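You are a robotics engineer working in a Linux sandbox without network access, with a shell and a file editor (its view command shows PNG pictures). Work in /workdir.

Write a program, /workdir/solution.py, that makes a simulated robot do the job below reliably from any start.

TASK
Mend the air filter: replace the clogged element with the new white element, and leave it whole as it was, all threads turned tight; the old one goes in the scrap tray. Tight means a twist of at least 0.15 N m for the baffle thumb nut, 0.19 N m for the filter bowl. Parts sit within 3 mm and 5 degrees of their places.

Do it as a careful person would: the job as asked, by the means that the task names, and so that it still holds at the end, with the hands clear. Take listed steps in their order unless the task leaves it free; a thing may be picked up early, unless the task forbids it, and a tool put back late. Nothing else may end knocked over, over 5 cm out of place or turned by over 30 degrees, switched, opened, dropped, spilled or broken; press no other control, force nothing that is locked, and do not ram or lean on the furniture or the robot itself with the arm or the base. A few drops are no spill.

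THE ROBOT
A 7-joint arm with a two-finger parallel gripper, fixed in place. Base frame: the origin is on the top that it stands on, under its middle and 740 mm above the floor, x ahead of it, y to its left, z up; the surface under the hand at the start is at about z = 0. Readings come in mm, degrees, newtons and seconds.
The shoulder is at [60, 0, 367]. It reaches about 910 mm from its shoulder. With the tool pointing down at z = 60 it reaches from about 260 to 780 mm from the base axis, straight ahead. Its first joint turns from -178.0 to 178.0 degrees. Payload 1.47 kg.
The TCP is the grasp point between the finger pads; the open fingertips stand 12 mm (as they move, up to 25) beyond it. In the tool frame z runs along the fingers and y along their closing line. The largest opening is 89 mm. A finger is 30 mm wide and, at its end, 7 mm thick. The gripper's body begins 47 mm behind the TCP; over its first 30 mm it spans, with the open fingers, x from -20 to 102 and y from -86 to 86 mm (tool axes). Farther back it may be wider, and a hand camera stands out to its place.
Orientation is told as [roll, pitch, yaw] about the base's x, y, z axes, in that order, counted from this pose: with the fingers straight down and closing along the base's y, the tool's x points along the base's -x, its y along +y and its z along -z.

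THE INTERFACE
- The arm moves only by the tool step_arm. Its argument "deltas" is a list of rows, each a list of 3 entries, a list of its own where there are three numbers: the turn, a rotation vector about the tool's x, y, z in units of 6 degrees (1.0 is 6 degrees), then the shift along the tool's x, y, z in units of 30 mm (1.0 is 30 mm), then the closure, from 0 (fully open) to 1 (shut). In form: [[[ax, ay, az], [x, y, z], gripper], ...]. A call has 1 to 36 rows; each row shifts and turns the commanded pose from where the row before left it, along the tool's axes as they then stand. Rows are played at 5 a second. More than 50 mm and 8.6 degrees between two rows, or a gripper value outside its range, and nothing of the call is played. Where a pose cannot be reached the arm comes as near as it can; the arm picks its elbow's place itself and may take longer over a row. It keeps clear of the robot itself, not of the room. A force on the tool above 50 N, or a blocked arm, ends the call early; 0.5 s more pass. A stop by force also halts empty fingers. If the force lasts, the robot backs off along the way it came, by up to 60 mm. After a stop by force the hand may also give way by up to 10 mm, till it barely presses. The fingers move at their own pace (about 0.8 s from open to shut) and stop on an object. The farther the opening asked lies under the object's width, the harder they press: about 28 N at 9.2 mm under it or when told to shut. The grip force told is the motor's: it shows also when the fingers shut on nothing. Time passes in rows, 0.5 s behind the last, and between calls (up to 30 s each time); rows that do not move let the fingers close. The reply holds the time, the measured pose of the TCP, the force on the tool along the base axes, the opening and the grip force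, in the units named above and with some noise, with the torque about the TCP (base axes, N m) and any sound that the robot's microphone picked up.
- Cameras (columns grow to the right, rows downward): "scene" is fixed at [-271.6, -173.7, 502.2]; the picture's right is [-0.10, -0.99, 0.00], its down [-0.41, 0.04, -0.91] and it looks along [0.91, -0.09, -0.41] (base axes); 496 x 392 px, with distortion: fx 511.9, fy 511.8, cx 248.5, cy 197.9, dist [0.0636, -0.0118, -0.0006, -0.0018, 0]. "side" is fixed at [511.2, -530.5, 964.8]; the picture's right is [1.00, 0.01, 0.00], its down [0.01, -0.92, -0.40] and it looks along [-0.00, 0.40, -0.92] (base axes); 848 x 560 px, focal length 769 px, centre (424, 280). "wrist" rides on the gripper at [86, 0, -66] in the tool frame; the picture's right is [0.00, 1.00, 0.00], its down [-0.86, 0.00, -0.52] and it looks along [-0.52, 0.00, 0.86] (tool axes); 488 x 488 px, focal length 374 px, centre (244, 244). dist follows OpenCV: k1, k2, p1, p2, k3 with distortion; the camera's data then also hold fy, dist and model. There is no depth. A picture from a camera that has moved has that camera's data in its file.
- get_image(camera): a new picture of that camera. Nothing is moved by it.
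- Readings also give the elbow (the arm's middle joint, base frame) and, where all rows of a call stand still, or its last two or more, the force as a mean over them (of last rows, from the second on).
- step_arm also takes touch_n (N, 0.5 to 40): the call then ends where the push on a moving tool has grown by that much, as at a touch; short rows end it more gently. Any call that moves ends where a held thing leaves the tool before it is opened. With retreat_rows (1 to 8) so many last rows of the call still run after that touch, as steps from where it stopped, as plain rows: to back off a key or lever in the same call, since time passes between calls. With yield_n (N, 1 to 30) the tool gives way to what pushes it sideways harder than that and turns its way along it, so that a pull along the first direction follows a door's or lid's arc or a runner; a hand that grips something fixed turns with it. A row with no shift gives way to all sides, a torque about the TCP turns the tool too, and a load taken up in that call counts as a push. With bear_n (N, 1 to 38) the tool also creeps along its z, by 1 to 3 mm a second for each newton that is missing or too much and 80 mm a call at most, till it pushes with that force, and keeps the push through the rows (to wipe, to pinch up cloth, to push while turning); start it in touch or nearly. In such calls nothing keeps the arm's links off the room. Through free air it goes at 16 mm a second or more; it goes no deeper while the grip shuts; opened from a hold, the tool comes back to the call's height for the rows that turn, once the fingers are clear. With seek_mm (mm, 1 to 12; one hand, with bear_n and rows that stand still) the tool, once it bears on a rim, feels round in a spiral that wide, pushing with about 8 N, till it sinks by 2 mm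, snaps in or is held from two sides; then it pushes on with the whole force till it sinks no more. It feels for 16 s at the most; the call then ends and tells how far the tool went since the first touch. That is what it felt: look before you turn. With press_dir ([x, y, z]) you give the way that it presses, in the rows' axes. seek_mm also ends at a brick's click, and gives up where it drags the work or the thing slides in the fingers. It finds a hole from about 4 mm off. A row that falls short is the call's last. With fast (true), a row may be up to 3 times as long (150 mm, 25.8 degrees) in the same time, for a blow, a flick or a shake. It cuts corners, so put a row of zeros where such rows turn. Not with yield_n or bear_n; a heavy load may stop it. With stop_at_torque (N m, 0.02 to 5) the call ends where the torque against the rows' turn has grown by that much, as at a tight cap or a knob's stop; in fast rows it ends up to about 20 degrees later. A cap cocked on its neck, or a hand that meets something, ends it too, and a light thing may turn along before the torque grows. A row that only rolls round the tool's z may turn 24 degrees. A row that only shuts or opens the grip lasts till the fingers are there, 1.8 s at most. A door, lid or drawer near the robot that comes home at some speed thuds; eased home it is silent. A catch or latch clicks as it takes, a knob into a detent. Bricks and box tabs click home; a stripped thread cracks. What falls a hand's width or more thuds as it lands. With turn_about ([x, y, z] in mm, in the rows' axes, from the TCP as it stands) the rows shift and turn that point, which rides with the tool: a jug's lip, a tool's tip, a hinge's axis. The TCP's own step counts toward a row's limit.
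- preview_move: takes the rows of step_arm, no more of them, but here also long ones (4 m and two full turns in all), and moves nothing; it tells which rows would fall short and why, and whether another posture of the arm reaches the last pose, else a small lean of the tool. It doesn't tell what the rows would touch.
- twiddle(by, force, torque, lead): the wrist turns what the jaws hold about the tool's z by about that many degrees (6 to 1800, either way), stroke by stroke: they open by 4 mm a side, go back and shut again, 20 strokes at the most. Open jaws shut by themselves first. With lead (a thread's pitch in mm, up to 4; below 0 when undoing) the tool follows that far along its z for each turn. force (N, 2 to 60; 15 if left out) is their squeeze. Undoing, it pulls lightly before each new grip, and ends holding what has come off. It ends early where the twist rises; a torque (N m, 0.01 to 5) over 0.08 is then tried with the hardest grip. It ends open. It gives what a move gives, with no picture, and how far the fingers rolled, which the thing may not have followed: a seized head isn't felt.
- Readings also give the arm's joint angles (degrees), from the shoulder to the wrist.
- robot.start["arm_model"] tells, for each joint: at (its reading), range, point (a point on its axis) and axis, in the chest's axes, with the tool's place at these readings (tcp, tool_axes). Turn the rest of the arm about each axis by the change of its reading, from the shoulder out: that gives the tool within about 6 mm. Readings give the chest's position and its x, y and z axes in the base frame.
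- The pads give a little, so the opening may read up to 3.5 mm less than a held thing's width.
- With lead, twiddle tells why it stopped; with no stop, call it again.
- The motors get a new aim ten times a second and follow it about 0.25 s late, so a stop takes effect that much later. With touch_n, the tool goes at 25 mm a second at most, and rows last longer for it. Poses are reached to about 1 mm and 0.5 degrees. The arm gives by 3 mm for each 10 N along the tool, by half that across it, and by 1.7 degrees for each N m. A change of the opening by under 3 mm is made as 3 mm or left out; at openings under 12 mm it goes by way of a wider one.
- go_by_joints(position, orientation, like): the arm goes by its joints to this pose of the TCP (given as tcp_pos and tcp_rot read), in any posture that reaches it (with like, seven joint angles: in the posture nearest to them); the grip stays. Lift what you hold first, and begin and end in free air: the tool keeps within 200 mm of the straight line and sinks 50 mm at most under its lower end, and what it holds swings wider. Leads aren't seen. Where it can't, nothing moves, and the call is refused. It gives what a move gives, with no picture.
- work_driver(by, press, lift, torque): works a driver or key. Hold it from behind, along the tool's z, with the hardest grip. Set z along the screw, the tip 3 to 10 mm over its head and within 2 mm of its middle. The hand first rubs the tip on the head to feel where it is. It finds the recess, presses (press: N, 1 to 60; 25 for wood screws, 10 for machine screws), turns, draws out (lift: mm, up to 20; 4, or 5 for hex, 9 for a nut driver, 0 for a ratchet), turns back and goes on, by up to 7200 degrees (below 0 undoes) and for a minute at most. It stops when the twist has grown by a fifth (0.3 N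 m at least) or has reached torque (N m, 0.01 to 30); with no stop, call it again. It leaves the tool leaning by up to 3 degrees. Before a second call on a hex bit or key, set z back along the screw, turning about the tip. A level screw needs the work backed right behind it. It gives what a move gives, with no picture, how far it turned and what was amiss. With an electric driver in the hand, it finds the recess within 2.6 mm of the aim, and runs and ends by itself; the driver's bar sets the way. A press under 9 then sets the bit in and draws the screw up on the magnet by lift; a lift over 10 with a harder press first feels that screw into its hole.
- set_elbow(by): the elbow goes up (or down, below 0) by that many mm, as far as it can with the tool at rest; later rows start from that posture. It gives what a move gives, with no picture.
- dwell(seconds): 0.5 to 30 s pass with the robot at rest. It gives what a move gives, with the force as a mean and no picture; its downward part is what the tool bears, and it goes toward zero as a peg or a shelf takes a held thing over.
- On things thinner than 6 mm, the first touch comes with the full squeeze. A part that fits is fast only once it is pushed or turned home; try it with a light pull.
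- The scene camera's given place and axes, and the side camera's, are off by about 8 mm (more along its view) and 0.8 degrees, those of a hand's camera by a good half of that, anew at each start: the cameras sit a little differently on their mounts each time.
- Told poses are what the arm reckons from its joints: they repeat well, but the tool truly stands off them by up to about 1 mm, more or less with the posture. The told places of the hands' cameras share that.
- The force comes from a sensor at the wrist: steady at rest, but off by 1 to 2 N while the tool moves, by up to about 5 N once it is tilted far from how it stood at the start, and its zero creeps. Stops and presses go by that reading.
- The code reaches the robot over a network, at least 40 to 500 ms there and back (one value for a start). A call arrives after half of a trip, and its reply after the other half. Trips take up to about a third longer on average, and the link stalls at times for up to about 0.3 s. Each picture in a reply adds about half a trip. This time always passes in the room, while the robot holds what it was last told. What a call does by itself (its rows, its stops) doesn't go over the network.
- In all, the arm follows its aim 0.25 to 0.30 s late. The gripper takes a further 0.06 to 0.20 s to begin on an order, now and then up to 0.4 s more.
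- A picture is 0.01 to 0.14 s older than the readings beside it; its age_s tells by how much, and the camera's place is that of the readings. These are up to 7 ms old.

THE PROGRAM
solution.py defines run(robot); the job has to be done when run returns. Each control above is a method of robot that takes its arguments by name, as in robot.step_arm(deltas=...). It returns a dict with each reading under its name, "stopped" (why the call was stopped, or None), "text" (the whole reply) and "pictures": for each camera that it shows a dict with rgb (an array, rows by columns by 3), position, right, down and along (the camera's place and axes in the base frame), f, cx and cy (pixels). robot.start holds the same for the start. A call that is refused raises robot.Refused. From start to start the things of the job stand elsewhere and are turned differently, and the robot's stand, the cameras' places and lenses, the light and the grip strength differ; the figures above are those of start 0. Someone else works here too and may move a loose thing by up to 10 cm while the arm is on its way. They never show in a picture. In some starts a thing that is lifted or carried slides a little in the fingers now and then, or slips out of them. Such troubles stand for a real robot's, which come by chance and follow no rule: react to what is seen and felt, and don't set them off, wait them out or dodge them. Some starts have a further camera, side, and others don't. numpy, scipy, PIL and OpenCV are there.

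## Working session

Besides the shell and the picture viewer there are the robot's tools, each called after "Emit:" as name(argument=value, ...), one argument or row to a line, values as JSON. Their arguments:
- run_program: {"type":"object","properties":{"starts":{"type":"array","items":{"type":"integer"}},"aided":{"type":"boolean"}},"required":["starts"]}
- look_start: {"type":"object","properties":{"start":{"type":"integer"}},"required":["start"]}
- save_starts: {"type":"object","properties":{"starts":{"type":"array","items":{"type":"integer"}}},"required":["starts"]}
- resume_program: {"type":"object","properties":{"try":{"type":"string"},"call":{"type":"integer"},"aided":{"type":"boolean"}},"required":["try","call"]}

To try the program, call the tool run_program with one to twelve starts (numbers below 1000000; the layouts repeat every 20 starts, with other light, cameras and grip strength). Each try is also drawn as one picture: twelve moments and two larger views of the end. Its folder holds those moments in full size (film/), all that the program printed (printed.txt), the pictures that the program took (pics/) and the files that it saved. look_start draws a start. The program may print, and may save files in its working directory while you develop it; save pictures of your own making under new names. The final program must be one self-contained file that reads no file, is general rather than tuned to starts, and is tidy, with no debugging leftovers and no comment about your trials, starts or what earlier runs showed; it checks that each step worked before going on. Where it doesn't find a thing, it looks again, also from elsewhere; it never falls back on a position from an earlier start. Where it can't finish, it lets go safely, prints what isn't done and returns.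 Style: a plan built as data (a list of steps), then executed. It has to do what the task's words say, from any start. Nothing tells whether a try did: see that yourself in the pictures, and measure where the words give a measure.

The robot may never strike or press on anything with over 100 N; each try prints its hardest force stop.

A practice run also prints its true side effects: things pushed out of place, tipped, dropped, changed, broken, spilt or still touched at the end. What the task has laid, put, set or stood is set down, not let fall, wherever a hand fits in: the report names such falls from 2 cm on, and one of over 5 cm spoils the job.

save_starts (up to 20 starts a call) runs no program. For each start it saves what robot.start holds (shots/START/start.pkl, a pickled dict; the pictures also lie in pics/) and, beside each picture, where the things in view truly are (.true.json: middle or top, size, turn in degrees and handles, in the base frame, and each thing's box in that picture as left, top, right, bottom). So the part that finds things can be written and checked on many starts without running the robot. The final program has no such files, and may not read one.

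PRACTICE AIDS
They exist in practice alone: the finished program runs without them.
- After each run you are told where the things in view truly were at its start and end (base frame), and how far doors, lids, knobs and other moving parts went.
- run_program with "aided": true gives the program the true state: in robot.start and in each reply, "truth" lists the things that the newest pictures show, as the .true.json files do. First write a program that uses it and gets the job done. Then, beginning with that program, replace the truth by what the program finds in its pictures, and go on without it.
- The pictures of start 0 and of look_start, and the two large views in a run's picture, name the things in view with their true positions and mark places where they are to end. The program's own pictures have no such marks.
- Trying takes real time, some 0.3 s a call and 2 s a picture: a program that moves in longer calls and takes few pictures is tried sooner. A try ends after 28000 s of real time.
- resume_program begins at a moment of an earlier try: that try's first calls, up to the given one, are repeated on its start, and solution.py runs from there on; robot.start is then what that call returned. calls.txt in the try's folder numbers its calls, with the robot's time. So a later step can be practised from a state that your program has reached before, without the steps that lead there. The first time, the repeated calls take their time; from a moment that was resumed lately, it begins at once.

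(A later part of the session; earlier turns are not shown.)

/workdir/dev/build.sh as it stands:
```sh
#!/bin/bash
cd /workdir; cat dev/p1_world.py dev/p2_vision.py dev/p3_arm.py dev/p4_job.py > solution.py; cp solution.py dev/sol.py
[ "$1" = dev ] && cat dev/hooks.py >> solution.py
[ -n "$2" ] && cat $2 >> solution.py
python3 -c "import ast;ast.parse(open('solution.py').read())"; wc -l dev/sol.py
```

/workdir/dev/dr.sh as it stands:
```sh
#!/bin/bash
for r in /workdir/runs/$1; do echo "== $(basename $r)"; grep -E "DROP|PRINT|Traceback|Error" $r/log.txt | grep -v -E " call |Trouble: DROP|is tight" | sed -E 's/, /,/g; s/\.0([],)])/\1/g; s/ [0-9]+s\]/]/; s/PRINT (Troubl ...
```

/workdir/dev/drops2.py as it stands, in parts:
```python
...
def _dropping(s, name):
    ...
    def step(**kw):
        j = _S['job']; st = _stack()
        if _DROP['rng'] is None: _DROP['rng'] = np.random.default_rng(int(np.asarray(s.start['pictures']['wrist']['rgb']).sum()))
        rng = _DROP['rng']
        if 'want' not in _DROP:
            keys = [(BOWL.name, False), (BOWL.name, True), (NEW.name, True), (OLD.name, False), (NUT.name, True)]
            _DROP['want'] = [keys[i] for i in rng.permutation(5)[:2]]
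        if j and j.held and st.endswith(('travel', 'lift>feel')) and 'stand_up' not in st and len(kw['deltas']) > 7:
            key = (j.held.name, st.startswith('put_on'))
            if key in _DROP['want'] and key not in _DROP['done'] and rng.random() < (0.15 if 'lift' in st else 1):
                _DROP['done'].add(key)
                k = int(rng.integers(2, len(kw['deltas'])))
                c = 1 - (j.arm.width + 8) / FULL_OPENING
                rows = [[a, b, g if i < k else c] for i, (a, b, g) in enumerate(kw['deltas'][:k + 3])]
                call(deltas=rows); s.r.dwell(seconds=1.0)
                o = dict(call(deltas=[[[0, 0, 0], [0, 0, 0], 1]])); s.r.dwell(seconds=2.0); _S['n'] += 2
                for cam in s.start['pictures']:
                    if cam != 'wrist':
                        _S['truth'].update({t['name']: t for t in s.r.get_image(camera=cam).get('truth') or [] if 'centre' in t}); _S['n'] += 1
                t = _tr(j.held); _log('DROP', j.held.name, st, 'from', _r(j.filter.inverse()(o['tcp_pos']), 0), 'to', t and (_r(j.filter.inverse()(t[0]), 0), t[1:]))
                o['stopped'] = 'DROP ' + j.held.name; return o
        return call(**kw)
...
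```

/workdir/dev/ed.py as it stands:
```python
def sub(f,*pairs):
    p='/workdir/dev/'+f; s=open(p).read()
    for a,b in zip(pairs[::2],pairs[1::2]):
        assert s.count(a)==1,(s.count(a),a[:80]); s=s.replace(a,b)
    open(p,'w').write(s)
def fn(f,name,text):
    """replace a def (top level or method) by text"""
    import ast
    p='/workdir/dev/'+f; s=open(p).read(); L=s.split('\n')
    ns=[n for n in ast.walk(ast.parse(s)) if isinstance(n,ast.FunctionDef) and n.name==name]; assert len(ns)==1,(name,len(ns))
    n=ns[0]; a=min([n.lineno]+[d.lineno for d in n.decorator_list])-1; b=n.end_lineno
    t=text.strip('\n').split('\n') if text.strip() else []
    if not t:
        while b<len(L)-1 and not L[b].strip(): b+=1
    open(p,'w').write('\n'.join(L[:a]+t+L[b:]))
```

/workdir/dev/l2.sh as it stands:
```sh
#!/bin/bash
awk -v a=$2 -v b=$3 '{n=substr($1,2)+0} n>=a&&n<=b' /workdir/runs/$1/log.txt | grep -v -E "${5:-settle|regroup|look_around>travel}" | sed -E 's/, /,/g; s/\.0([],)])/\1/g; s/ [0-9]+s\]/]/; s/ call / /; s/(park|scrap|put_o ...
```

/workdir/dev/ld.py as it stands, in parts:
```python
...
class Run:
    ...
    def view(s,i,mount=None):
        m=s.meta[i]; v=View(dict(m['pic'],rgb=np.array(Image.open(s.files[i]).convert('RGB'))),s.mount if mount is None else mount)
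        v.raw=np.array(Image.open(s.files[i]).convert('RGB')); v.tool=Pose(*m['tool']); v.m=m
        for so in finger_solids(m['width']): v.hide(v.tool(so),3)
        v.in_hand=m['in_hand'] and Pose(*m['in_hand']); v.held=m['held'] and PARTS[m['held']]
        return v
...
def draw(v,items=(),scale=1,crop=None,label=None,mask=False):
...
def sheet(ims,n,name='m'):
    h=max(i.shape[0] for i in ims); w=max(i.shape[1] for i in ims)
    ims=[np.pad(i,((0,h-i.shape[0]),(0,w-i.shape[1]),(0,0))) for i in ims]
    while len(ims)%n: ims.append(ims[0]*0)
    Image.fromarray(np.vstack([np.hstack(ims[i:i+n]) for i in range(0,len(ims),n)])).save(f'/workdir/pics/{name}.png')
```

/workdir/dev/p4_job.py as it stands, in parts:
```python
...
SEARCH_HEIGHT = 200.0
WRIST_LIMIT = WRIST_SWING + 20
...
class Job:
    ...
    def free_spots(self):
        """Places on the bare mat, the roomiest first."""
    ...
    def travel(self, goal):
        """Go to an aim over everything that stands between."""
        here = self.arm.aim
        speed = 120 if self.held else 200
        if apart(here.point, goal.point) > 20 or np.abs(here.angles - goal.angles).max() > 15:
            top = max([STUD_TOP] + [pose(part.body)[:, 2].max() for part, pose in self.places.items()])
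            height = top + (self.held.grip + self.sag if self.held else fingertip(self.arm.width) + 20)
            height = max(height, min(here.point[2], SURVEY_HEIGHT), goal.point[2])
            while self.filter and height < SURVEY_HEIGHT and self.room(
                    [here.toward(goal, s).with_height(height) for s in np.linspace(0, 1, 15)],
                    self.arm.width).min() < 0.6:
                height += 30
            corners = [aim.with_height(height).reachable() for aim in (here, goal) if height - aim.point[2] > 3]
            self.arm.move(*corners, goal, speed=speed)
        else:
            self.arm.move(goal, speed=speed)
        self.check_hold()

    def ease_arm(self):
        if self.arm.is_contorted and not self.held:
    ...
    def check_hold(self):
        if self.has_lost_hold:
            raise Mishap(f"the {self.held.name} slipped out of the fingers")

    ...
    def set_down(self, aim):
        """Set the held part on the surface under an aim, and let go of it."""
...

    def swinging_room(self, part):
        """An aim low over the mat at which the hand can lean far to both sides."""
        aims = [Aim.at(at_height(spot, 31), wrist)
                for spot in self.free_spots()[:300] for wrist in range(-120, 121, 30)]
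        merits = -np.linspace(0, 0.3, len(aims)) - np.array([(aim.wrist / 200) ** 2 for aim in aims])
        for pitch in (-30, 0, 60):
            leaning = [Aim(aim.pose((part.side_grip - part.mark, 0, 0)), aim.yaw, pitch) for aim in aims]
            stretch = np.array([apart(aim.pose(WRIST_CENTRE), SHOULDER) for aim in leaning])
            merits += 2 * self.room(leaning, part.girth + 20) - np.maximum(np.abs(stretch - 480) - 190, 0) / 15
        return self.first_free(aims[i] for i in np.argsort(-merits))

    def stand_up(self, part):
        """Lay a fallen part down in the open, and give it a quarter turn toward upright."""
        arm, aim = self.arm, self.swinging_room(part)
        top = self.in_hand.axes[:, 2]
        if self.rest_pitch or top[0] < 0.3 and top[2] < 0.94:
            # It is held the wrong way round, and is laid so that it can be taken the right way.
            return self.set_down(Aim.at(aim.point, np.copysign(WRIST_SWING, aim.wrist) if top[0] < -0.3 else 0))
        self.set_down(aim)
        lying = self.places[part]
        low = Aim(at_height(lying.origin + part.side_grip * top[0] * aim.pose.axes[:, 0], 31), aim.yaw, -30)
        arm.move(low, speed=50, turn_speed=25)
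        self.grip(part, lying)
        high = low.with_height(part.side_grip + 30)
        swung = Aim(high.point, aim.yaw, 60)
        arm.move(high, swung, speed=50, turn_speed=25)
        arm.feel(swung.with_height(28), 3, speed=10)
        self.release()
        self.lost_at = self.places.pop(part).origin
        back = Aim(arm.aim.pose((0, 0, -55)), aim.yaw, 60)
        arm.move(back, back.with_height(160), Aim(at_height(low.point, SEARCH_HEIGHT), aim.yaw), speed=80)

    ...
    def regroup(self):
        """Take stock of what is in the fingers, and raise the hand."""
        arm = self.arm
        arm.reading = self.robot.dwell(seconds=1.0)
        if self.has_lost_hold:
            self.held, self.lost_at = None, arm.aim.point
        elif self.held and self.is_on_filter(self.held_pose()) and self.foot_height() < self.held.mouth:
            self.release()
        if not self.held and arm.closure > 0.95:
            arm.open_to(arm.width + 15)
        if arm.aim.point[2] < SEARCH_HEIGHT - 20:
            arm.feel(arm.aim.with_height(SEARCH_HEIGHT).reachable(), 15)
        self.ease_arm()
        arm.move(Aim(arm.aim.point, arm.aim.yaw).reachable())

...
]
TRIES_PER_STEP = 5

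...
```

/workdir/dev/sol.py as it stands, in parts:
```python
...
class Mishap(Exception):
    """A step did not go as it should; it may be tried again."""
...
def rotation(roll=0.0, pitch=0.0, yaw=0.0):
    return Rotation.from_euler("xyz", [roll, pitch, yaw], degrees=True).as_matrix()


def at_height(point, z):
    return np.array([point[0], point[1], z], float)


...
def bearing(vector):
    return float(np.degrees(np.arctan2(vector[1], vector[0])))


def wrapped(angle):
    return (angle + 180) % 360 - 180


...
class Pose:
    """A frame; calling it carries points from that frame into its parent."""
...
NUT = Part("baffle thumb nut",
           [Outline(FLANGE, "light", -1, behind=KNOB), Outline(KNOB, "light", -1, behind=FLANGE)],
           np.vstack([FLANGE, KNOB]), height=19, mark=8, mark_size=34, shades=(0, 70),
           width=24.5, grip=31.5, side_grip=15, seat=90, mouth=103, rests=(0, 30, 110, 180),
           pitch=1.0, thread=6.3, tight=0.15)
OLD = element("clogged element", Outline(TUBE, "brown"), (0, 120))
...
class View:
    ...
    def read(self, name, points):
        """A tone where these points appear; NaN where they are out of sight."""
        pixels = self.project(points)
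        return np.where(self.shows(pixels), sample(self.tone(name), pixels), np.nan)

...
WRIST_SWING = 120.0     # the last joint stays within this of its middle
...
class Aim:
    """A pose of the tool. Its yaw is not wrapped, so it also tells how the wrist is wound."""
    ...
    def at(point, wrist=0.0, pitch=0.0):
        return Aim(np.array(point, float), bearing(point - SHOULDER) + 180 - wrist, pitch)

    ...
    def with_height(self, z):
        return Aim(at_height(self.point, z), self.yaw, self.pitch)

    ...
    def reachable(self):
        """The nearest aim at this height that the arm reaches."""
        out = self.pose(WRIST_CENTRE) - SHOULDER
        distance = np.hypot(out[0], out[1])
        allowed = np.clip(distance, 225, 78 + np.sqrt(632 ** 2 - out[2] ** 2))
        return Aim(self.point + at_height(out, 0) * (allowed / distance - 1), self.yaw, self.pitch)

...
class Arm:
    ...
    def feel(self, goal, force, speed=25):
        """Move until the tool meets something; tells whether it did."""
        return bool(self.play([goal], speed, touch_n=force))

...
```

```bash
cd /workdir; dev/l2.sh 024_start1 38 52 190 'PIC|settle'; dev/l2.sh 024_start14 306 420 150 'look_around|PIC|regroup|travel|open_to|settle|ease' | head -48
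```

```text
[38] take>take_off>feel [424,-154.8,122.6] [-0.3,0,-83.1] F[-0.1,0.1,-0.8] w 49.2 23.4 ([424,-155,111],62,0)
[39] take>take_off>lift>feel [424.1,-154.6,150.6] [-0.2,0,-83.1] F[0,0.1,-0.2] w 57.6 0.1 ([424,-156,101],52,0)
[40] take>take_off>lift>feel [424.5,-154.5,151.7] [-0.2,0,-83.2] F[-1,0.9,3.3] w 41.1 22.0 ([424,-156,101],52,0)
[44] DROP bowl take>take_off>lift>feel from [0,-1,152] to ([-1,0,101],(52,0))
[44] PRINT Trouble: the bowl does not come free.
[45] regroup [424.5,-154.5,151.7] [-0.2,0,-83.2] F[-1.2,0.8,3.4] w 40.8 21.7 ([424,-156,101],52,0)
[46] regroup>feel [424.4,-154.7,164.1] [0.1,-0.1,-82.9] F[-4.4,2.2,10.6] w 10.8 24.0 stopped in row 4: the held thing left the tool; the commanded pose is now the measured one ([424,-156,101
[47] regroup [424.4,-154.7,164.1] [0.1,-0.1,-82.9] F[-4.5,2.1,10.4] w 10.8 24.2 ([424,-156,101],52,0)
[48] park>first_free>travel [424.1,-153.7,167.3] [0.1,0.1,-83] F[0.5,-0.1,-0.8] w 10.8 23.8 stops so far: 1,the hardest at 50 N stopped in row 3: the force on the tool passed its limit at 50
[48] PRINT Trouble: stopped in row 3: the force on the tool passed its limit at 50 N (the readings are from after the stop); the commanded pose is now the measured one.
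[49] regroup [424.1,-153.7,167.3] [0.1,0.1,-83.1] F[0.8,-0.1,-0.2] w 10.8 24.3 stops so far: 1,the hardest at 50 N ([424,-156,101],52,0)
[50] regroup>open_to [424,-153.7,167.2] [0.1,0.1,-83.1] F[0,0,0] w 25.5 0.1 stops so far: 1,the hardest at 50 N 
[51] regroup>feel [423.9,-154,200.6] [0.2,0.1,-83.1] F[0.1,0.2,-0.3] w 25.5 0.0 stops so far: 1,the hardest at 50 N 
[52] regroup [423.9,-153.7,200.4] [0.1,0.1,-83.1] F[0,0.2,-0.1] w 25.5 0.1 stops so far: 1,the hardest at 50 N 
[315] SEE spot bowl ([457.7,220.9,27.3],92.6,-138,[421.2,188.3,25.1]) true ([422,189,27],-15,93)
[322] SEE spot bowl ([459.9,220.6,27.3],92.6,-140,[422.4,189.1,25.1]) true ([422,189,27],-15,93)
[324] SEE spot bowl ([460.4,220.6,27.3],92.6,-140,[422.6,189.4,25.1]) true ([422,189,27],-15,93)
[326] SEE spot bowl ([459.9,220.8,27.3],92.6,-141,[422,189.8,25.1]) true ([422,189,27],-15,93)
[330] pick_up>straddle>feel [419.6,186.9,27.6] [-0.1,0.2,-140.8] F[0.2,0,0.6] w 74.1 0.1 
[331] pick_up>straddle [418.2,187.1,25.9] [-0.1,0.1,-140.8] F[0.6,0.2,0.6] w 73.5 0.1 
[334] pick_up>lift>feel [418.4,187.3,37.9] [-0.1,-0.3,-140.8] F[0.7,0.3,0.3] w 49.3 28.0 ([421,189,38],-3,93)
[339] SEE held bowl True [52.8,-0.7,-3.5] [-0.999,0.015,0.05] ([545.3,179.3,69.3],92.8,-41,[582.2,147.1,67]) true ([582,147,66],24,94)
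[340] stand_up>set_down [585,143.9,37.3] [0.1,-0.1,-41.9] F[0.6,0.4,0] w 49.3 27.9 ([582,146,37],-4,94)
[341] stand_up>set_down>lower_to>feel [585,143.6,26.5] [0,-0.1,-41.9] F[1.1,0.7,0.3] w 49.3 27.7 stopped in row 8: the force on the tool changed by as
[344] SEE spot bowl ([553.6,189.2,28.5],92.8,-43,[589.2,155.7,26.2]) true ([590,155,27],-10,93)
[348] pick_up>straddle>feel [592.8,153.2,28.7] [0.1,-0.1,-43.4] F[0.5,0.3,0.8] w 73.2 0.0 
[349] pick_up>straddle [591.8,152.6,28.1] [0.1,-0.1,-43.4] F[0.6,0.6,0.3] w 73.2 0.0 
[352] pick_up>lift>feel [591.9,152.9,40.7] [0.1,0.2,-43.4] F[0.6,0.3,0.1] w 48.7 27.4 ([590,155,38],3,93)
[356] SEE held bowl True [52.8,-0.1,0.1] [-0.999,0.001,0.045] ([545.8,179.3,68.4],92.8,-42,[582.1,146.5,66.1]) true ([583,146,65],30,93)
[357] stand_up>set_down [585.1,144.2,41.7] [-0.1,0.2,-42.3] F[0.6,0.3,0.2] w 48.7 27.8 ([583,146,40],4,93)
[358] stand_up>set_down [584.9,144.2,40.2] [-0.1,0.3,-42.3] F[0.4,0.4,0.1] w 48.7 27.7 ([582,146,38],2,93)
[359] stand_up>set_down>lower_to>feel [584.5,143.8,28.3] [-0.1,0.3,-42.3] F[1.4,0.3,1.2] w 48.7 27.7 stopped in row 8: the force on the tool changed b
[363] SEE spot bowl ([542.5,177.3,28.6],92.9,-42,[579,144.6,26.1]) true ([581,144,27],-11,93)
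[367] pick_up>straddle>feel [581.6,141.2,28.3] [-0.1,-0.3,-41.7] F[0.6,0.4,0.7] w 74.1 0.0 
[368] pick_up>straddle [582.4,141.9,28.3] [0,0.2,-41.8] F[0.8,0.5,1.1] w 74.1 0.0 
[371] pick_up>lift>feel [581.9,141.5,40] [0,0.2,-41.8] F[-0.1,0.9,-0.2] w 49.3 27.4 ([580,143,38],1,93)
[376] SEE held bowl True [53.1,0.1,-0.2] [-0.999,-0.002,0.047] ([545.9,178,68.2],93.1,-42,[582.3,145.3,65.5]) true ([583,145,66],28,94)
[377] stand_up>set_down [585.9,143.4,40.1] [-0.1,0.4,-41.8] F[0.3,0.4,-0.1] w 49.3 27.6 ([584,145,38],1,94)
[378] stand_up>set_down>lower_to>feel [586.1,143.5,28.2] [-0.1,0.3,-41.8] F[1,0.3,0.7] w 49.3 27.6 stopped in row 8: the force on the tool changed by 
[381] SEE spot bowl ([546.2,178.6,28.6],93,-42,[582.8,146.1,26.1]) true ([584,145,27],-10,93)
[385] pick_up>straddle>feel [585.4,142.6,27.7] [0.1,0.2,-41.2] F[0.3,0.4,0.3] w 73.2 0.0 
[386] pick_up>straddle [586.4,143.6,28.9] [0,-0.3,-41.8] F[0.5,0.5,0.5] w 73.2 0.0 
[389] pick_up>lift>feel [586.1,143.9,40.8] [0,-0.3,-41.8] F[0.5,0.1,0.1] w 49.3 27.6 ([584,145,38],2,93)
[395] SEE held bowl True [52.8,-0.2,-0.3] [-0.998,0.004,0.057] ([544.8,179,68.1],93.3,-42,[581.3,146.4,65.3]) true ([582,145,66],29,94)
[396] stand_up>set_down [584.9,144.7,41.2] [0,0,-42] F[0.7,0.4,0] w 49.3 27.3 ([583,146,39],2,94)
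[397] stand_up>set_down [585.2,143.5,40.4] [-0.1,0,-42] F[0.5,0,0.1] w 49.3 27.7 ([583,145,38],1,94)
[398] stand_up>set_down>lower_to>feel [584.5,143.8,28.8] [-0.1,0,-42] F[0.5,0.2,1] w 49.3 27.2 stopped in row 8: the force on the tool changed by as m
[401] SEE spot bowl ([540.6,174.8,28.9],93.3,-41,[577.4,142.6,26.1]) true ([579,141,27],-13,93)
[404] pick_up>straddle>feel [580.3,139.4,26.7] [0,0,-41] F[0.5,0.7,0.5] w 74.1 0.1 
[405] pick_up>straddle [580.9,140.3,28.4] [0,0,-41] F[0.6,0.2,0.7] w 74.1 0.1 
[408] pick_up>lift>feel [580.3,139.9,40.1] [0,0,-41] F[0.7,0.2,0] w 49.6 27.8 ([579,141,38],-1,93)
[412] SEE held bowl True [52.9,0.1,-0.9] [-0.998,-0.002,0.059] ([545.6,179.8,68.6],93.7,-42,[581.7,146.8,65.5]) true ([583,145,66],26,94)
[413] stand_up>set_down [584.7,144,40.7] [-0.1,0.3,-42.3] F[0.1,0.1,-0.3] w 49.6 27.7 ([583,145,39],-1,94)
[414] stand_up>set_down>lower_to>feel [585,144.1,28.3] [-0.1,0.3,-42.3] F[1,0.1,0.7] w 49.6 27.7 stopped in row 9: the force on the tool changed by as
[417] SEE spot bowl ([539.6,174.3,29.4],93.7,-41,[576.3,141.9,26.3]) true ([579,140,27],-15,93)
[420] pick_up>straddle>feel [578.8,139.3,27.3] [-0.1,0.3,-41.8] F[0.6,0.3,0.7] w 73.5 0.1 
```

```bash
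cd /workdir/dev; cat > e.py <<'E'
from ed import *
J='p4_job.py'
sub(J,'''    def swinging_room(self, part):
        """An aim low over the mat at which the hand can lean far to both sides."""
        aims = [Aim.at(at_height(spot, 31), wrist)
                for spot in self.free_spots()[:300] for wrist in range(-120, 121, 30)]
''','''    def swinging_room(self, part, wrists):
        """An aim low over the mat at which the hand can lean far to both sides."""
        aims = [Aim.at(at_height(spot, 31), wrist) for spot in self.free_spots()[:300] for wrist in wrists]
''',
'''        arm, aim = self.arm, self.swinging_room(part)
        top = self.in_hand.axes[:, 2]
        if self.rest_pitch or top[0] < 0.3 and top[2] < 0.94:
            # It is held the wrong way round, and is laid so that it can be taken the right way.
            return self.set_down(Aim.at(aim.point, np.copysign(WRIST_SWING, aim.wrist) if top[0] < -0.3 else 0))
''','''        arm, top = self.arm, self.in_hand.axes[:, 2]
        skew = bearing(top) if top[2] < 0.94 else 0.0
        aim = self.swinging_room(part, [w for w in range(-120, 121, 30) if abs(wrapped(w - skew)) < WRIST_LIMIT])
        if self.rest_pitch or abs(skew) > 45:
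            # It is held the wrong way round, and is laid so that it can be taken the right way.
            return self.set_down(Aim.at(aim.point, wrapped(aim.wrist - skew)))
''',
'''        if arm.aim.point[2] < SEARCH_HEIGHT - 20:
            arm.feel(arm.aim.with_height(SEARCH_HEIGHT).reachable(), 15)
''','''        if arm.aim.point[2] < SEARCH_HEIGHT - 20 and arm.feel(arm.aim.with_height(SEARCH_HEIGHT).reachable(), 15):
            self.held, self.lost_at = None, arm.aim.point
            raise Mishap("the hand caught on something as it rose")
''',
'''        here = self.arm.aim
        speed = 120''','''        self.check_hold()
        here = self.arm.aim
        speed = 120''',
'TRIES_PER_STEP = 5','TRIES_PER_STEP = 6')
E
python3 e.py; cd ..; python3 - <<'E'
s=open('dev/drops2.py').read()
s=s.replace("(OLD.name, False), (NUT.name, True)]","(NUT.name, False)]").replace("permutation(5)","permutation(4)")
open('dev/drops2.py','w').write(s)
E
dev/build.sh dev dev/drops2.py
```

```text
1427 dev/sol.py
```

Emit:
run_program(
  starts=[14,12,15,16,17,18,19,20,22,3],
  aided=true,
)

```text
start 14: the program ran to its end; ended at 583 s after 337 calls; force stops 0; side effects: none; picture: runs/025_start14/film.png
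truly, at the start (base frame, mm): white element middle [660.0, -182.0, 18.0], turned 180.0 degrees; baffle thumb nut middle [566.0, -156.0, 99.0], turned -45.0 degrees; filter bowl middle [566.0, -156.0, 95.0], turned -45.0 degrees; clogged element middle [566.0, -156.0, 72.0], turned -45.0 degrees; scrap tray top [456.0, 11.0, 4.0], turned 135.0 degrees; scrap tray middle [456.0, 11.0, 15.0], turned -45.0 degrees
truly, at the end (base frame, mm): white element middle [566.0, -156.0, 72.0], turned 179.0 degrees; baffle thumb nut middle [566.0, -156.0, 99.0], turned -165.0 degrees; filter bowl middle [566.0, -156.0, 95.0], turned -161.0 degrees; clogged element middle [455.0, 8.0, 22.0], turned -7.0 degrees; scrap tray top [456.0, 11.0, 4.0], turned 135.0 degrees; leaflet middle [795.0, -74.0, 133.0], turned -47.0 degrees; scrap tray middle [456.0, 11.0, 15.0], turned -45.0 degrees
Done: the filter has its new element and is screwed tight.

start 12: the program ran to its end; ended at 794 s after 441 calls; force stops 0; side effects: none; picture: runs/025_start12/film.png
truly, at the start (base frame, mm): white element middle [699.0, -260.0, 18.0], turned -169.0 degrees; baffle thumb nut middle [566.0, -156.0, 99.0], turned -45.0 degrees; filter bowl middle [566.0, -156.0, 95.0], turned -45.0 degrees; clogged element middle [566.0, -156.0, 72.0], turned -45.0 degrees; scrap tray top [456.0, 11.0, 4.0], turned 135.0 degrees; scrap tray middle [456.0, 11.0, 15.0], turned -45.0 degrees; fuse cover middle [357.0, 124.0, 16.0], turned 39.0 degrees; leaflet middle [765.0, 32.0, 133.0], turned -51.0 degrees
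truly, at the end (base frame, mm): white element middle [566.0, -155.0, 72.0], turned 105.0 degrees; baffle thumb nut middle [566.0, -156.0, 99.0], turned -178.0 degrees; filter bowl middle [566.0, -156.0, 95.0], turned 148.0 degrees; clogged element middle [453.0, 7.0, 22.0], turned -6.0 degrees; scrap tray top [456.0, 11.0, 4.0], turned 135.0 degrees; leaflet middle [766.0, 33.0, 133.0], turned -51.0 degrees; scrap tray middle [456.0, 11.0, 15.0], turned -45.0 degrees
Done: the filter has its new element and is screwed tight.

start 15: the program ran to its end; ended at 650 s after 354 calls; force stops 0; side effects: none; picture: runs/025_start15/film.png
truly, at the start (base frame, mm): white element middle [549.0, -90.0, 18.0], turned -145.0 degrees; baffle thumb nut middle [495.0, -156.0, 99.0], turned -45.0 degrees; filter bowl middle [495.0, -156.0, 95.0], turned -45.0 degrees; clogged element middle [495.0, -156.0, 72.0], turned -45.0 degrees; scrap tray top [385.0, 11.0, 4.0], turned 135.0 degrees
truly, at the end (base frame, mm): white element middle [495.0, -156.0, 72.0], turned -64.0 degrees; baffle thumb nut middle [495.0, -156.0, 99.0], turned -177.0 degrees; filter bowl middle [495.0, -156.0, 95.0], turned 123.0 degrees; clogged element middle [383.0, 7.0, 22.0], turned -4.0 degrees; scrap tray top [385.0, 11.0, 4.0], turned 135.0 degrees; leaflet middle [679.0, -12.0, 133.0], turned -49.0 degrees; scrap tray middle [385.0, 11.0, 15.0], turned -45.0 degrees
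Done: the filter has its new element and is screwed tight.

start 16: the program ran to its end; ended at 765 s after 392 calls; force stops 0; side effects: none; picture: runs/025_start16/film.png
truly, at the start (base frame, mm): white element middle [589.0, -209.0, 18.0], turned 64.0 degrees; baffle thumb nut middle [495.0, -156.0, 99.0], turned -45.0 degrees; filter bowl middle [495.0, -156.0, 95.0], turned -45.0 degrees; clogged element middle [495.0, -156.0, 72.0], turned -45.0 degrees; scrap tray top [385.0, 11.0, 4.0], turned 135.0 degrees; scrap tray middle [385.0, 11.0, 15.0], turned -45.0 degrees; leaflet middle [734.0, -45.0, 133.0], turned -55.0 degrees
truly, at the end (base frame, mm): white element middle [495.0, -156.0, 72.0], turned -128.0 degrees; baffle thumb nut middle [495.0, -156.0, 99.0], turned -136.0 degrees; filter bowl middle [495.0, -156.0, 95.0], turned 27.0 degrees; clogged element middle [383.0, 7.0, 22.0], turned -4.0 degrees; scrap tray top [385.0, 11.0, 4.0], turned 135.0 degrees; leaflet middle [734.0, -45.0, 133.0], turned -55.0 degrees; scrap tray middle [385.0, 11.0, 15.0], turned -45.0 degrees
Done: the filter has its new element and is screwed tight.

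start 17: the program ran to its end; ended at 636 s after 369 calls; force stops 0; side effects: none; picture: runs/025_start17/film.png
truly, at the start (base frame, mm): white element middle [607.0, 341.0, 18.0], turned 149.0 degrees; baffle thumb nut middle [510.0, 290.0, 99.0], turned 0.0 degrees; filter bowl middle [510.0, 290.0, 95.0], turned 0.0 degrees; clogged element middle [510.0, 290.0, 72.0], turned 0.0 degrees; scrap tray top [315.0, 330.0, 4.0], turned -180.0 degrees; scrap tray middle [315.0, 330.0, 15.0], turned 0.0 degrees; fuse cover middle [165.0, 340.0, 16.0], turned 84.0 degrees; grey terminal block middle [85.0, 373.0, 17.0], turned 0.0 degrees; red fuse middle [85.0, 412.0, 16.0], turned 90.0 degrees; green terminal block middle [85.0, 327.0, 17.0], turned 0.0 degrees; leaflet middle [505.0, 566.0, 133.0], turned 6.0 degrees; parts holder middle [85.0, 360.0, 7.0], turned 0.0 degrees; orange terminal block middle [85.0, 281.0, 17.0], turned 0.0 degrees
truly, at the end (base frame, mm): white element middle [510.0, 291.0, 72.0], turned 150.0 degrees; baffle thumb nut middle [510.0, 290.0, 99.0], turned -134.0 degrees; filter bowl middle [510.0, 290.0, 95.0], turned -117.0 degrees; clogged element middle [315.0, 327.0, 22.0], turned 39.0 degrees; scrap tray top [315.0, 330.0, 4.0], turned 180.0 degrees; leaflet middle [505.0, 567.0, 133.0], turned 6.0 degrees; scrap tray middle [315.0, 330.0, 15.0], turned 0.0 degrees
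Done: the filter has its new element and is screwed tight.

start 18: the program ran to its end; ended at 683 s after 349 calls; force stops 0; side effects: none; picture: runs/025_start18/film.png
truly, at the start (base frame, mm): white element middle [550.0, -224.0, 18.0], turned 79.0 degrees; baffle thumb nut middle [424.0, -156.0, 99.0], turned -45.0 degrees; filter bowl middle [424.0, -156.0, 95.0], turned -45.0 degrees; clogged element middle [424.0, -156.0, 72.0], turned -45.0 degrees; scrap tray top [315.0, 11.0, 4.0], turned 135.0 degrees; leaflet middle [614.0, 76.0, 133.0], turned -49.0 degrees; scrap tray middle [315.0, 11.0, 15.0], turned -45.0 degrees
truly, at the end (base frame, mm): white element middle [425.0, -156.0, 72.0], turned 81.0 degrees; baffle thumb nut middle [424.0, -156.0, 99.0], turned 28.0 degrees; filter bowl middle [424.0, -156.0, 95.0], turned -155.0 degrees; clogged element middle [314.0, 10.0, 22.0], turned 1.0 degrees; scrap tray top [315.0, 11.0, 4.0], turned 135.0 degrees; scrap tray middle [315.0, 11.0, 15.0], turned -45.0 degrees; leaflet middle [614.0, 76.0, 133.0], turned -49.0 degrees
Done: the filter has its new element and is screwed tight.

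start 19: the program ran to its end; ended at 591 s after 284 calls; force stops 2, the hardest at 50 N; side effects: none; picture: runs/025_start19/film.png
truly, at the start (base frame, mm): white element middle [542.0, -178.0, 18.0], turned -100.0 degrees; baffle thumb nut middle [460.0, -120.0, 99.0], turned -45.0 degrees; filter bowl middle [460.0, -120.0, 95.0], turned -45.0 degrees; clogged element middle [460.0, -120.0, 72.0], turned -45.0 degrees; scrap tray top [350.0, 46.0, 4.0], turned 135.0 degrees; scrap tray middle [350.0, 46.0, 15.0], turned -45.0 degrees; leaflet middle [688.0, -58.0, 133.0], turned -56.0 degrees; fuse cover middle [251.0, 159.0, 16.0], turned 39.0 degrees
truly, at the end (base frame, mm): white element middle [717.0, -528.0, 15.0], turned 148.0 degrees; baffle thumb nut middle [588.0, -311.0, 10.0], turned 73.0 degrees; filter bowl middle [449.0, 144.0, 49.0], turned -128.0 degrees; clogged element middle [349.0, 45.0, 22.0], turned -10.0 degrees; scrap tray top [350.0, 46.0, 4.0], turned 135.0 degrees
Not done: put the white element on the stud; put the thumb n

start 20: the program ran to its end; ended at 681 s after 407 calls; force stops 0; side effects: none; picture: runs/025_start20/film.png
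truly, at the start (base frame, mm): white element middle [618.0, -147.0, 18.0], turned 108.0 degrees; baffle thumb nut middle [495.0, -226.0, 99.0], turned -45.0 degrees; filter bowl middle [495.0, -226.0, 95.0], turned -45.0 degrees; clogged element middle [495.0, -226.0, 72.0], turned -45.0 degrees; scrap tray top [385.0, -60.0, 4.0], turned 135.0 degrees; beige fuse middle [306.0, 186.0, 16.0], turned 45.0 degrees; red fuse middle [281.0, 161.0, 16.0], turned 45.0 degrees; grey terminal block middle [253.0, 133.0, 17.0], turned -45.0 degrees; fuse cover middle [286.0, 53.0, 16.0], turned 39.0 degrees; green terminal block middle [220.0, 100.0, 17.0], turned -45.0 degrees; parts holder middle [244.0, 124.0, 7.0], turned -45.0 degrees; orange terminal block middle [188.0, 68.0, 17.0], turned -45.0 degrees
truly, at the end (base frame, mm): white element middle [495.0, -226.0, 72.0], turned 166.0 degrees; baffle thumb nut middle [495.0, -226.0, 99.0], turned -176.0 degrees; filter bowl middle [495.0, -226.0, 95.0], turned -61.0 degrees; clogged element middle [383.0, -63.0, 22.0], turned 2.0 degrees; scrap tray top [385.0, -60.0, 4.0], turned 135.0 degrees; scrap tray middle [385.0, -60.0, 15.0], turned -45.0 degrees; leaflet middle [780.0, -92.0, 133.0], turned -44.0 degrees
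Done: the filter has its new element and is screwed tight.

start 22: the program ran to its end; ended at 825 s after 434 calls; force stops 0; side effects: none; picture: runs/025_start22/film.png
truly, at the start (base frame, mm): white element middle [246.0, -680.0, 18.0], turned -49.0 degrees; baffle thumb nut middle [290.0, -510.0, 99.0], turned -90.0 degrees; filter bowl middle [290.0, -510.0, 95.0], turned -90.0 degrees; clogged element middle [290.0, -510.0, 72.0], turned -90.0 degrees; scrap tray top [330.0, -315.0, 4.0], turned 90.0 degrees
truly, at the end (base frame, mm): white element middle [291.0, -510.0, 72.0], turned -47.0 degrees; baffle thumb nut middle [290.0, -510.0, 99.0], turned 141.0 degrees; filter bowl middle [290.0, -510.0, 95.0], turned -18.0 degrees; clogged element middle [327.0, -315.0, 22.0], turned -54.0 degrees; scrap tray top [330.0, -315.0, 4.0], turned 90.0 degrees; leaflet middle [554.0, -587.0, 133.0], turned -88.0 degrees; scrap tray middle [330.0, -315.0, 15.0], turned -90.0 degrees
Done: the filter has its new element and is screwed tight.

start 3: the program ran to its end; ended at 806 s after 419 calls; force stops 0; side effects: none; picture: runs/025_start3/film.png
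truly, at the start (base frame, mm): white element middle [709.0, 266.0, 18.0], turned 40.0 degrees; baffle thumb nut middle [460.0, 240.0, 99.0], turned 0.0 degrees; filter bowl middle [460.0, 240.0, 95.0], turned 0.0 degrees; clogged element middle [460.0, 240.0, 72.0], turned 0.0 degrees; scrap tray top [265.0, 280.0, 4.0], turned 180.0 degrees; leaflet middle [471.0, 491.0, 133.0], turned -2.0 degrees; scrap tray middle [265.0, 280.0, 15.0], turned 0.0 degrees; fuse cover middle [115.0, 290.0, 16.0], turned 84.0 degrees; beige fuse middle [35.0, 398.0, 16.0], turned 90.0 degrees; red fuse middle [35.0, 362.0, 16.0], turned 90.0 degrees; grey terminal block middle [35.0, 323.0, 17.0], turned 0.0 degrees
truly, at the end (base frame, mm): white element middle [709.0, 266.0, 18.0], turned 40.0 degrees; baffle thumb nut middle [624.0, 236.0, 15.0], turned 46.0 degrees; filter bowl middle [594.0, 209.0, 49.0], turned -124.0 degrees; clogged element middle [460.0, 240.0, 72.0], turned 0.0 degrees; scrap tray top [265.0, 280.0, 4.0], turned 180.0 degrees; leaflet middle [471.0, 491.0, 133.0], turned -2.0 degrees
Not done: set the thumb nut aside; put the clogged element i
```

```bash
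cd /workdir; dev/dr.sh '025_start19' 130; dev/dr.sh '025_start3' 130; grep -B4 -m1 "passed its limit" runs/025_start19/log.txt | sed -E 's/, /,/g; s/\.0([],)])/\1/g' | cut -c1-230;  grep "SEE spot baffle" runs/025_start3/log.txt | sed -E 's/, /,/g; s/\.0([],)])/\1/g' | head -12
```

```text
== 025_start19
[102] DROP nut from [-224,44,153] to ([-237,61,10],(0,0))
[161] stopped in row 11: the held thing left the tool; the commanded pose is now the measured one.
[264] the arm does not reach there.
[268] the arm does not reach there.
[272] the arm does not reach there.
[275] stopped in row 16: the force on the tool passed its limit at 50 N (the readings are from after the stop); the commanded pose
[279] stopped in row 7: the force on the tool passed its limit at 50 N (the readings are from after the stop); the commanded pose 
[284] Not done: put the white on the stud; put the thumb nut on the stud; screw the thumb nut tight; put the bowl on; screw the fi
== 025_start3
[42] DROP bowl from [101,-22,205] to ([142,-20,27],(-13,93))
[168] DROP nut from [54,36,153] to ([164,-2,15],(-12,111))
[241] the nut does not show clearly.
[287] the nut does not show clearly.
[328] the nut does not show clearly.
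[371] the nut does not show clearly.
[414] the nut does not show clearly.
[419] Not done: set the thumb nut aside; put the clogged in the scrap tray; put the white element on the stud; put the thumb nut o
[272 571s] call put_on>take>find>travel [622.1,-450.5,199.4] [0,5.4,-129.9] F [0.8,-0.3,-0.2] Tz 0.02 w 88.9 0.1 J [-43,74,15,21,-9,85,-88] out of reach,approached as far as the arm can: row 2 (row 2: the arm is stretched; short b
[272 571s] PRINT Trouble: the arm does not reach there.
[273 572s] call regroup [621.9,-450.6,199.5] [0,5.4,-129.8] F [0.9,0,-0.2] Tz 0.02 w 88.9 0.0 J [-43,74,15,22,-9,85,-88] 
[274 573s] call regroup [609.3,-440.8,199.3] [0,0,-129.8] F [0.7,-0.2,0.3] Tz 0.01 w 88.9 0.1 J [-43,59,10,48,-9,73,-86] 
[275 577s] call put_on>take>find>travel [711.4,-528.9,184.7] [0.6,46.1,146.4] F [-0.4,5.1,-3.8] Tz -0.34 w 88.9 0.1 J [-39,65,1,61,16,8,-20] stops so far: 1,the hardest at 50 N stopped in row 16: the force on the tool passed its l
[113 200s] SEE spot baffle thumb nut ([460,238.5,90.6],0,0) true ([460,240,99],90,0)
[181 324s] SEE spot baffle thumb nut None true ([624,236,15],-12,111)
[188 343s] SEE spot baffle thumb nut None true ([624,236,15],-12,111)
[195 360s] SEE spot baffle thumb nut ([630.4,230,17.3],111,146,[623.1,235,13.9]) true ([624,236,15],-12,111)
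[203 373s] SEE spot baffle thumb nut ([630.9,230.3,18.5],110.5,146,[623.5,235.3,15.2]) true ([624,236,15],-12,111)
[206 382s] SEE spot baffle thumb nut None true ([624,236,15],-12,111)
[214 392s] SEE spot baffle thumb nut ([630.7,230.4,17.8],109.9,146,[623.3,235.4,14.6]) true ([624,236,15],-12,111)
[217 404s] SEE spot baffle thumb nut None true ([624,236,15],-12,111)
[226 415s] SEE spot baffle thumb nut ([630.7,230.3,17.9],109.8,146,[623.2,235.3,14.7]) true ([624,236,15],-12,111)
[229 425s] SEE spot baffle thumb nut None true ([624,236,15],-12,111)
[238 437s] SEE spot baffle thumb nut ([630.7,230.5,17.9],109.8,146,[623.2,235.4,14.7]) true ([624,236,15],-12,111)
[241 447s] SEE spot baffle thumb nut None true ([624,236,15],-12,111)
```

```bash
cd /workdir; dev/l2.sh 025_start3 204 206 170 'PIC|settle.* 0\.[0-3]'| head -5; dev/l2.sh 025_start19 160 163 230 'PIC|settle'; grep "SEE spot white" runs/025_start19/log.txt | tail -14 | sed -E 's/, /,/g; s/\.0([],)])/\1/g' | cut -c1-100;  cat > dev/t1.py <<'E'
from ld import *
ims=[]
r=Run('025_start3')
P=Pose(np.array([630.7,230.4,17.8]),rotation(pitch=110,yaw=146))
for i,m in enumerate(r.meta):
    if m['n'] in (203,206): ims.append(draw(r.view(i),[(NUT.outlines,P,(255,0,0))],scale=0.8,label=str(m['n'])))
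r=Run('025_start19')
for i in (-3,-1): ims.append(draw(r.view(len(r.meta)+i),scale=0.8))
sheet(ims,4)
E
cd dev; python3 t1.py
```

```text
[204] find>travel [628.6,239.7,109.6] [-0.1,-0.2,-123.9] F[-0.5,0.5,0.4] w 88.9 0.1 
[205] find>travel [628.5,240.9,110.9] [0,-0.2,-123.8] F[-0.4,0.4,0.7] w 88.9 0.0 
[206] settle nut ([631.2,230.7,18.5],110.5,147,[623.8,235.6,15.2]) 0.49 true ([624,236,15],-12,111)
[206] SEE spot nut None true ([624,236,15],-12,111)
[160] pick_up>lift>feel [542.3,-177.6,49.4] [0,-0.1,139.4] F[0.6,0.1,0] w 29.9 28.3 ([542,-178,29],11,0)
[161] put_on>travel [474.8,-129.5,164.7] [-0.1,0.1,159.2] F[0.6,-0.2,0.1] w 0.0 22.3 heard: thud stopped in row 11: the held thing left the tool; the commanded pose is now the measured one ([625,-320,15],-3,91)
[161] PRINT Trouble: stopped in row 11: the held thing left the tool; the commanded pose is now the measured one.
[162] regroup [474.5,-129.5,164.3] [-0.2,-0.1,159.1] F[0.7,-0.2,0] w 0.0 22.6 ([717,-528,15],-1,90)
[163] regroup>open_to [474.5,-129.5,164.3] [-0.1,-0.1,159.1] F[0.7,-0.3,0.2] w 14.7 0.1 
[172 303s] SEE spot white element None true ([717,-528,15],-1,90)
[181 336s] SEE spot white element ([-89.2,346.8,14.1],66.3,-39,[-76.3,336.5,21.3]) true ([717,-528,1
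[189 363s] SEE spot white element None true ([717,-528,15],-1,90)
[196 382s] SEE spot white element None true ([717,-528,15],-1,90)
[204 402s] SEE spot white element ([24.1,405.6,6.7],25.8,-40,[30.1,400.6,22.9]) true ([717,-528,15],
[211 424s] SEE spot white element ([-130.4,470.6,8.6],27.4,-178,[-138.6,470.3,24.6]) true ([717,-528
[213 441s] SEE spot white element None true ([717,-528,15],-1,90)
[220 450s] SEE spot white element ([32,356,17.3],95.1,-128,[20.8,341.9,15.7]) true ([717,-528,15],-1
[228 470s] SEE spot white element ([-138.8,468.9,6.4],27.2,142,[-145.3,474,22.4]) true ([717,-528,15
[230 480s] SEE spot white element None true ([717,-528,15],-1,90)
[239 492s] SEE spot white element ([-99.1,521.2,13.5],92.7,-37,[-84.8,510.4,12.6]) true ([717,-528,1
[246 508s] SEE spot white element None true ([717,-528,15],-1,90)
[254 532s] SEE spot white element ([732.3,-514,14.5],89.3,-121,[722.9,-529.3,14.8]) true ([717,-528,
[263 550s] SEE spot white element ([728.1,-511.8,15.1],89,-122,[718.6,-527.1,15.4]) true ([717,-528,
```

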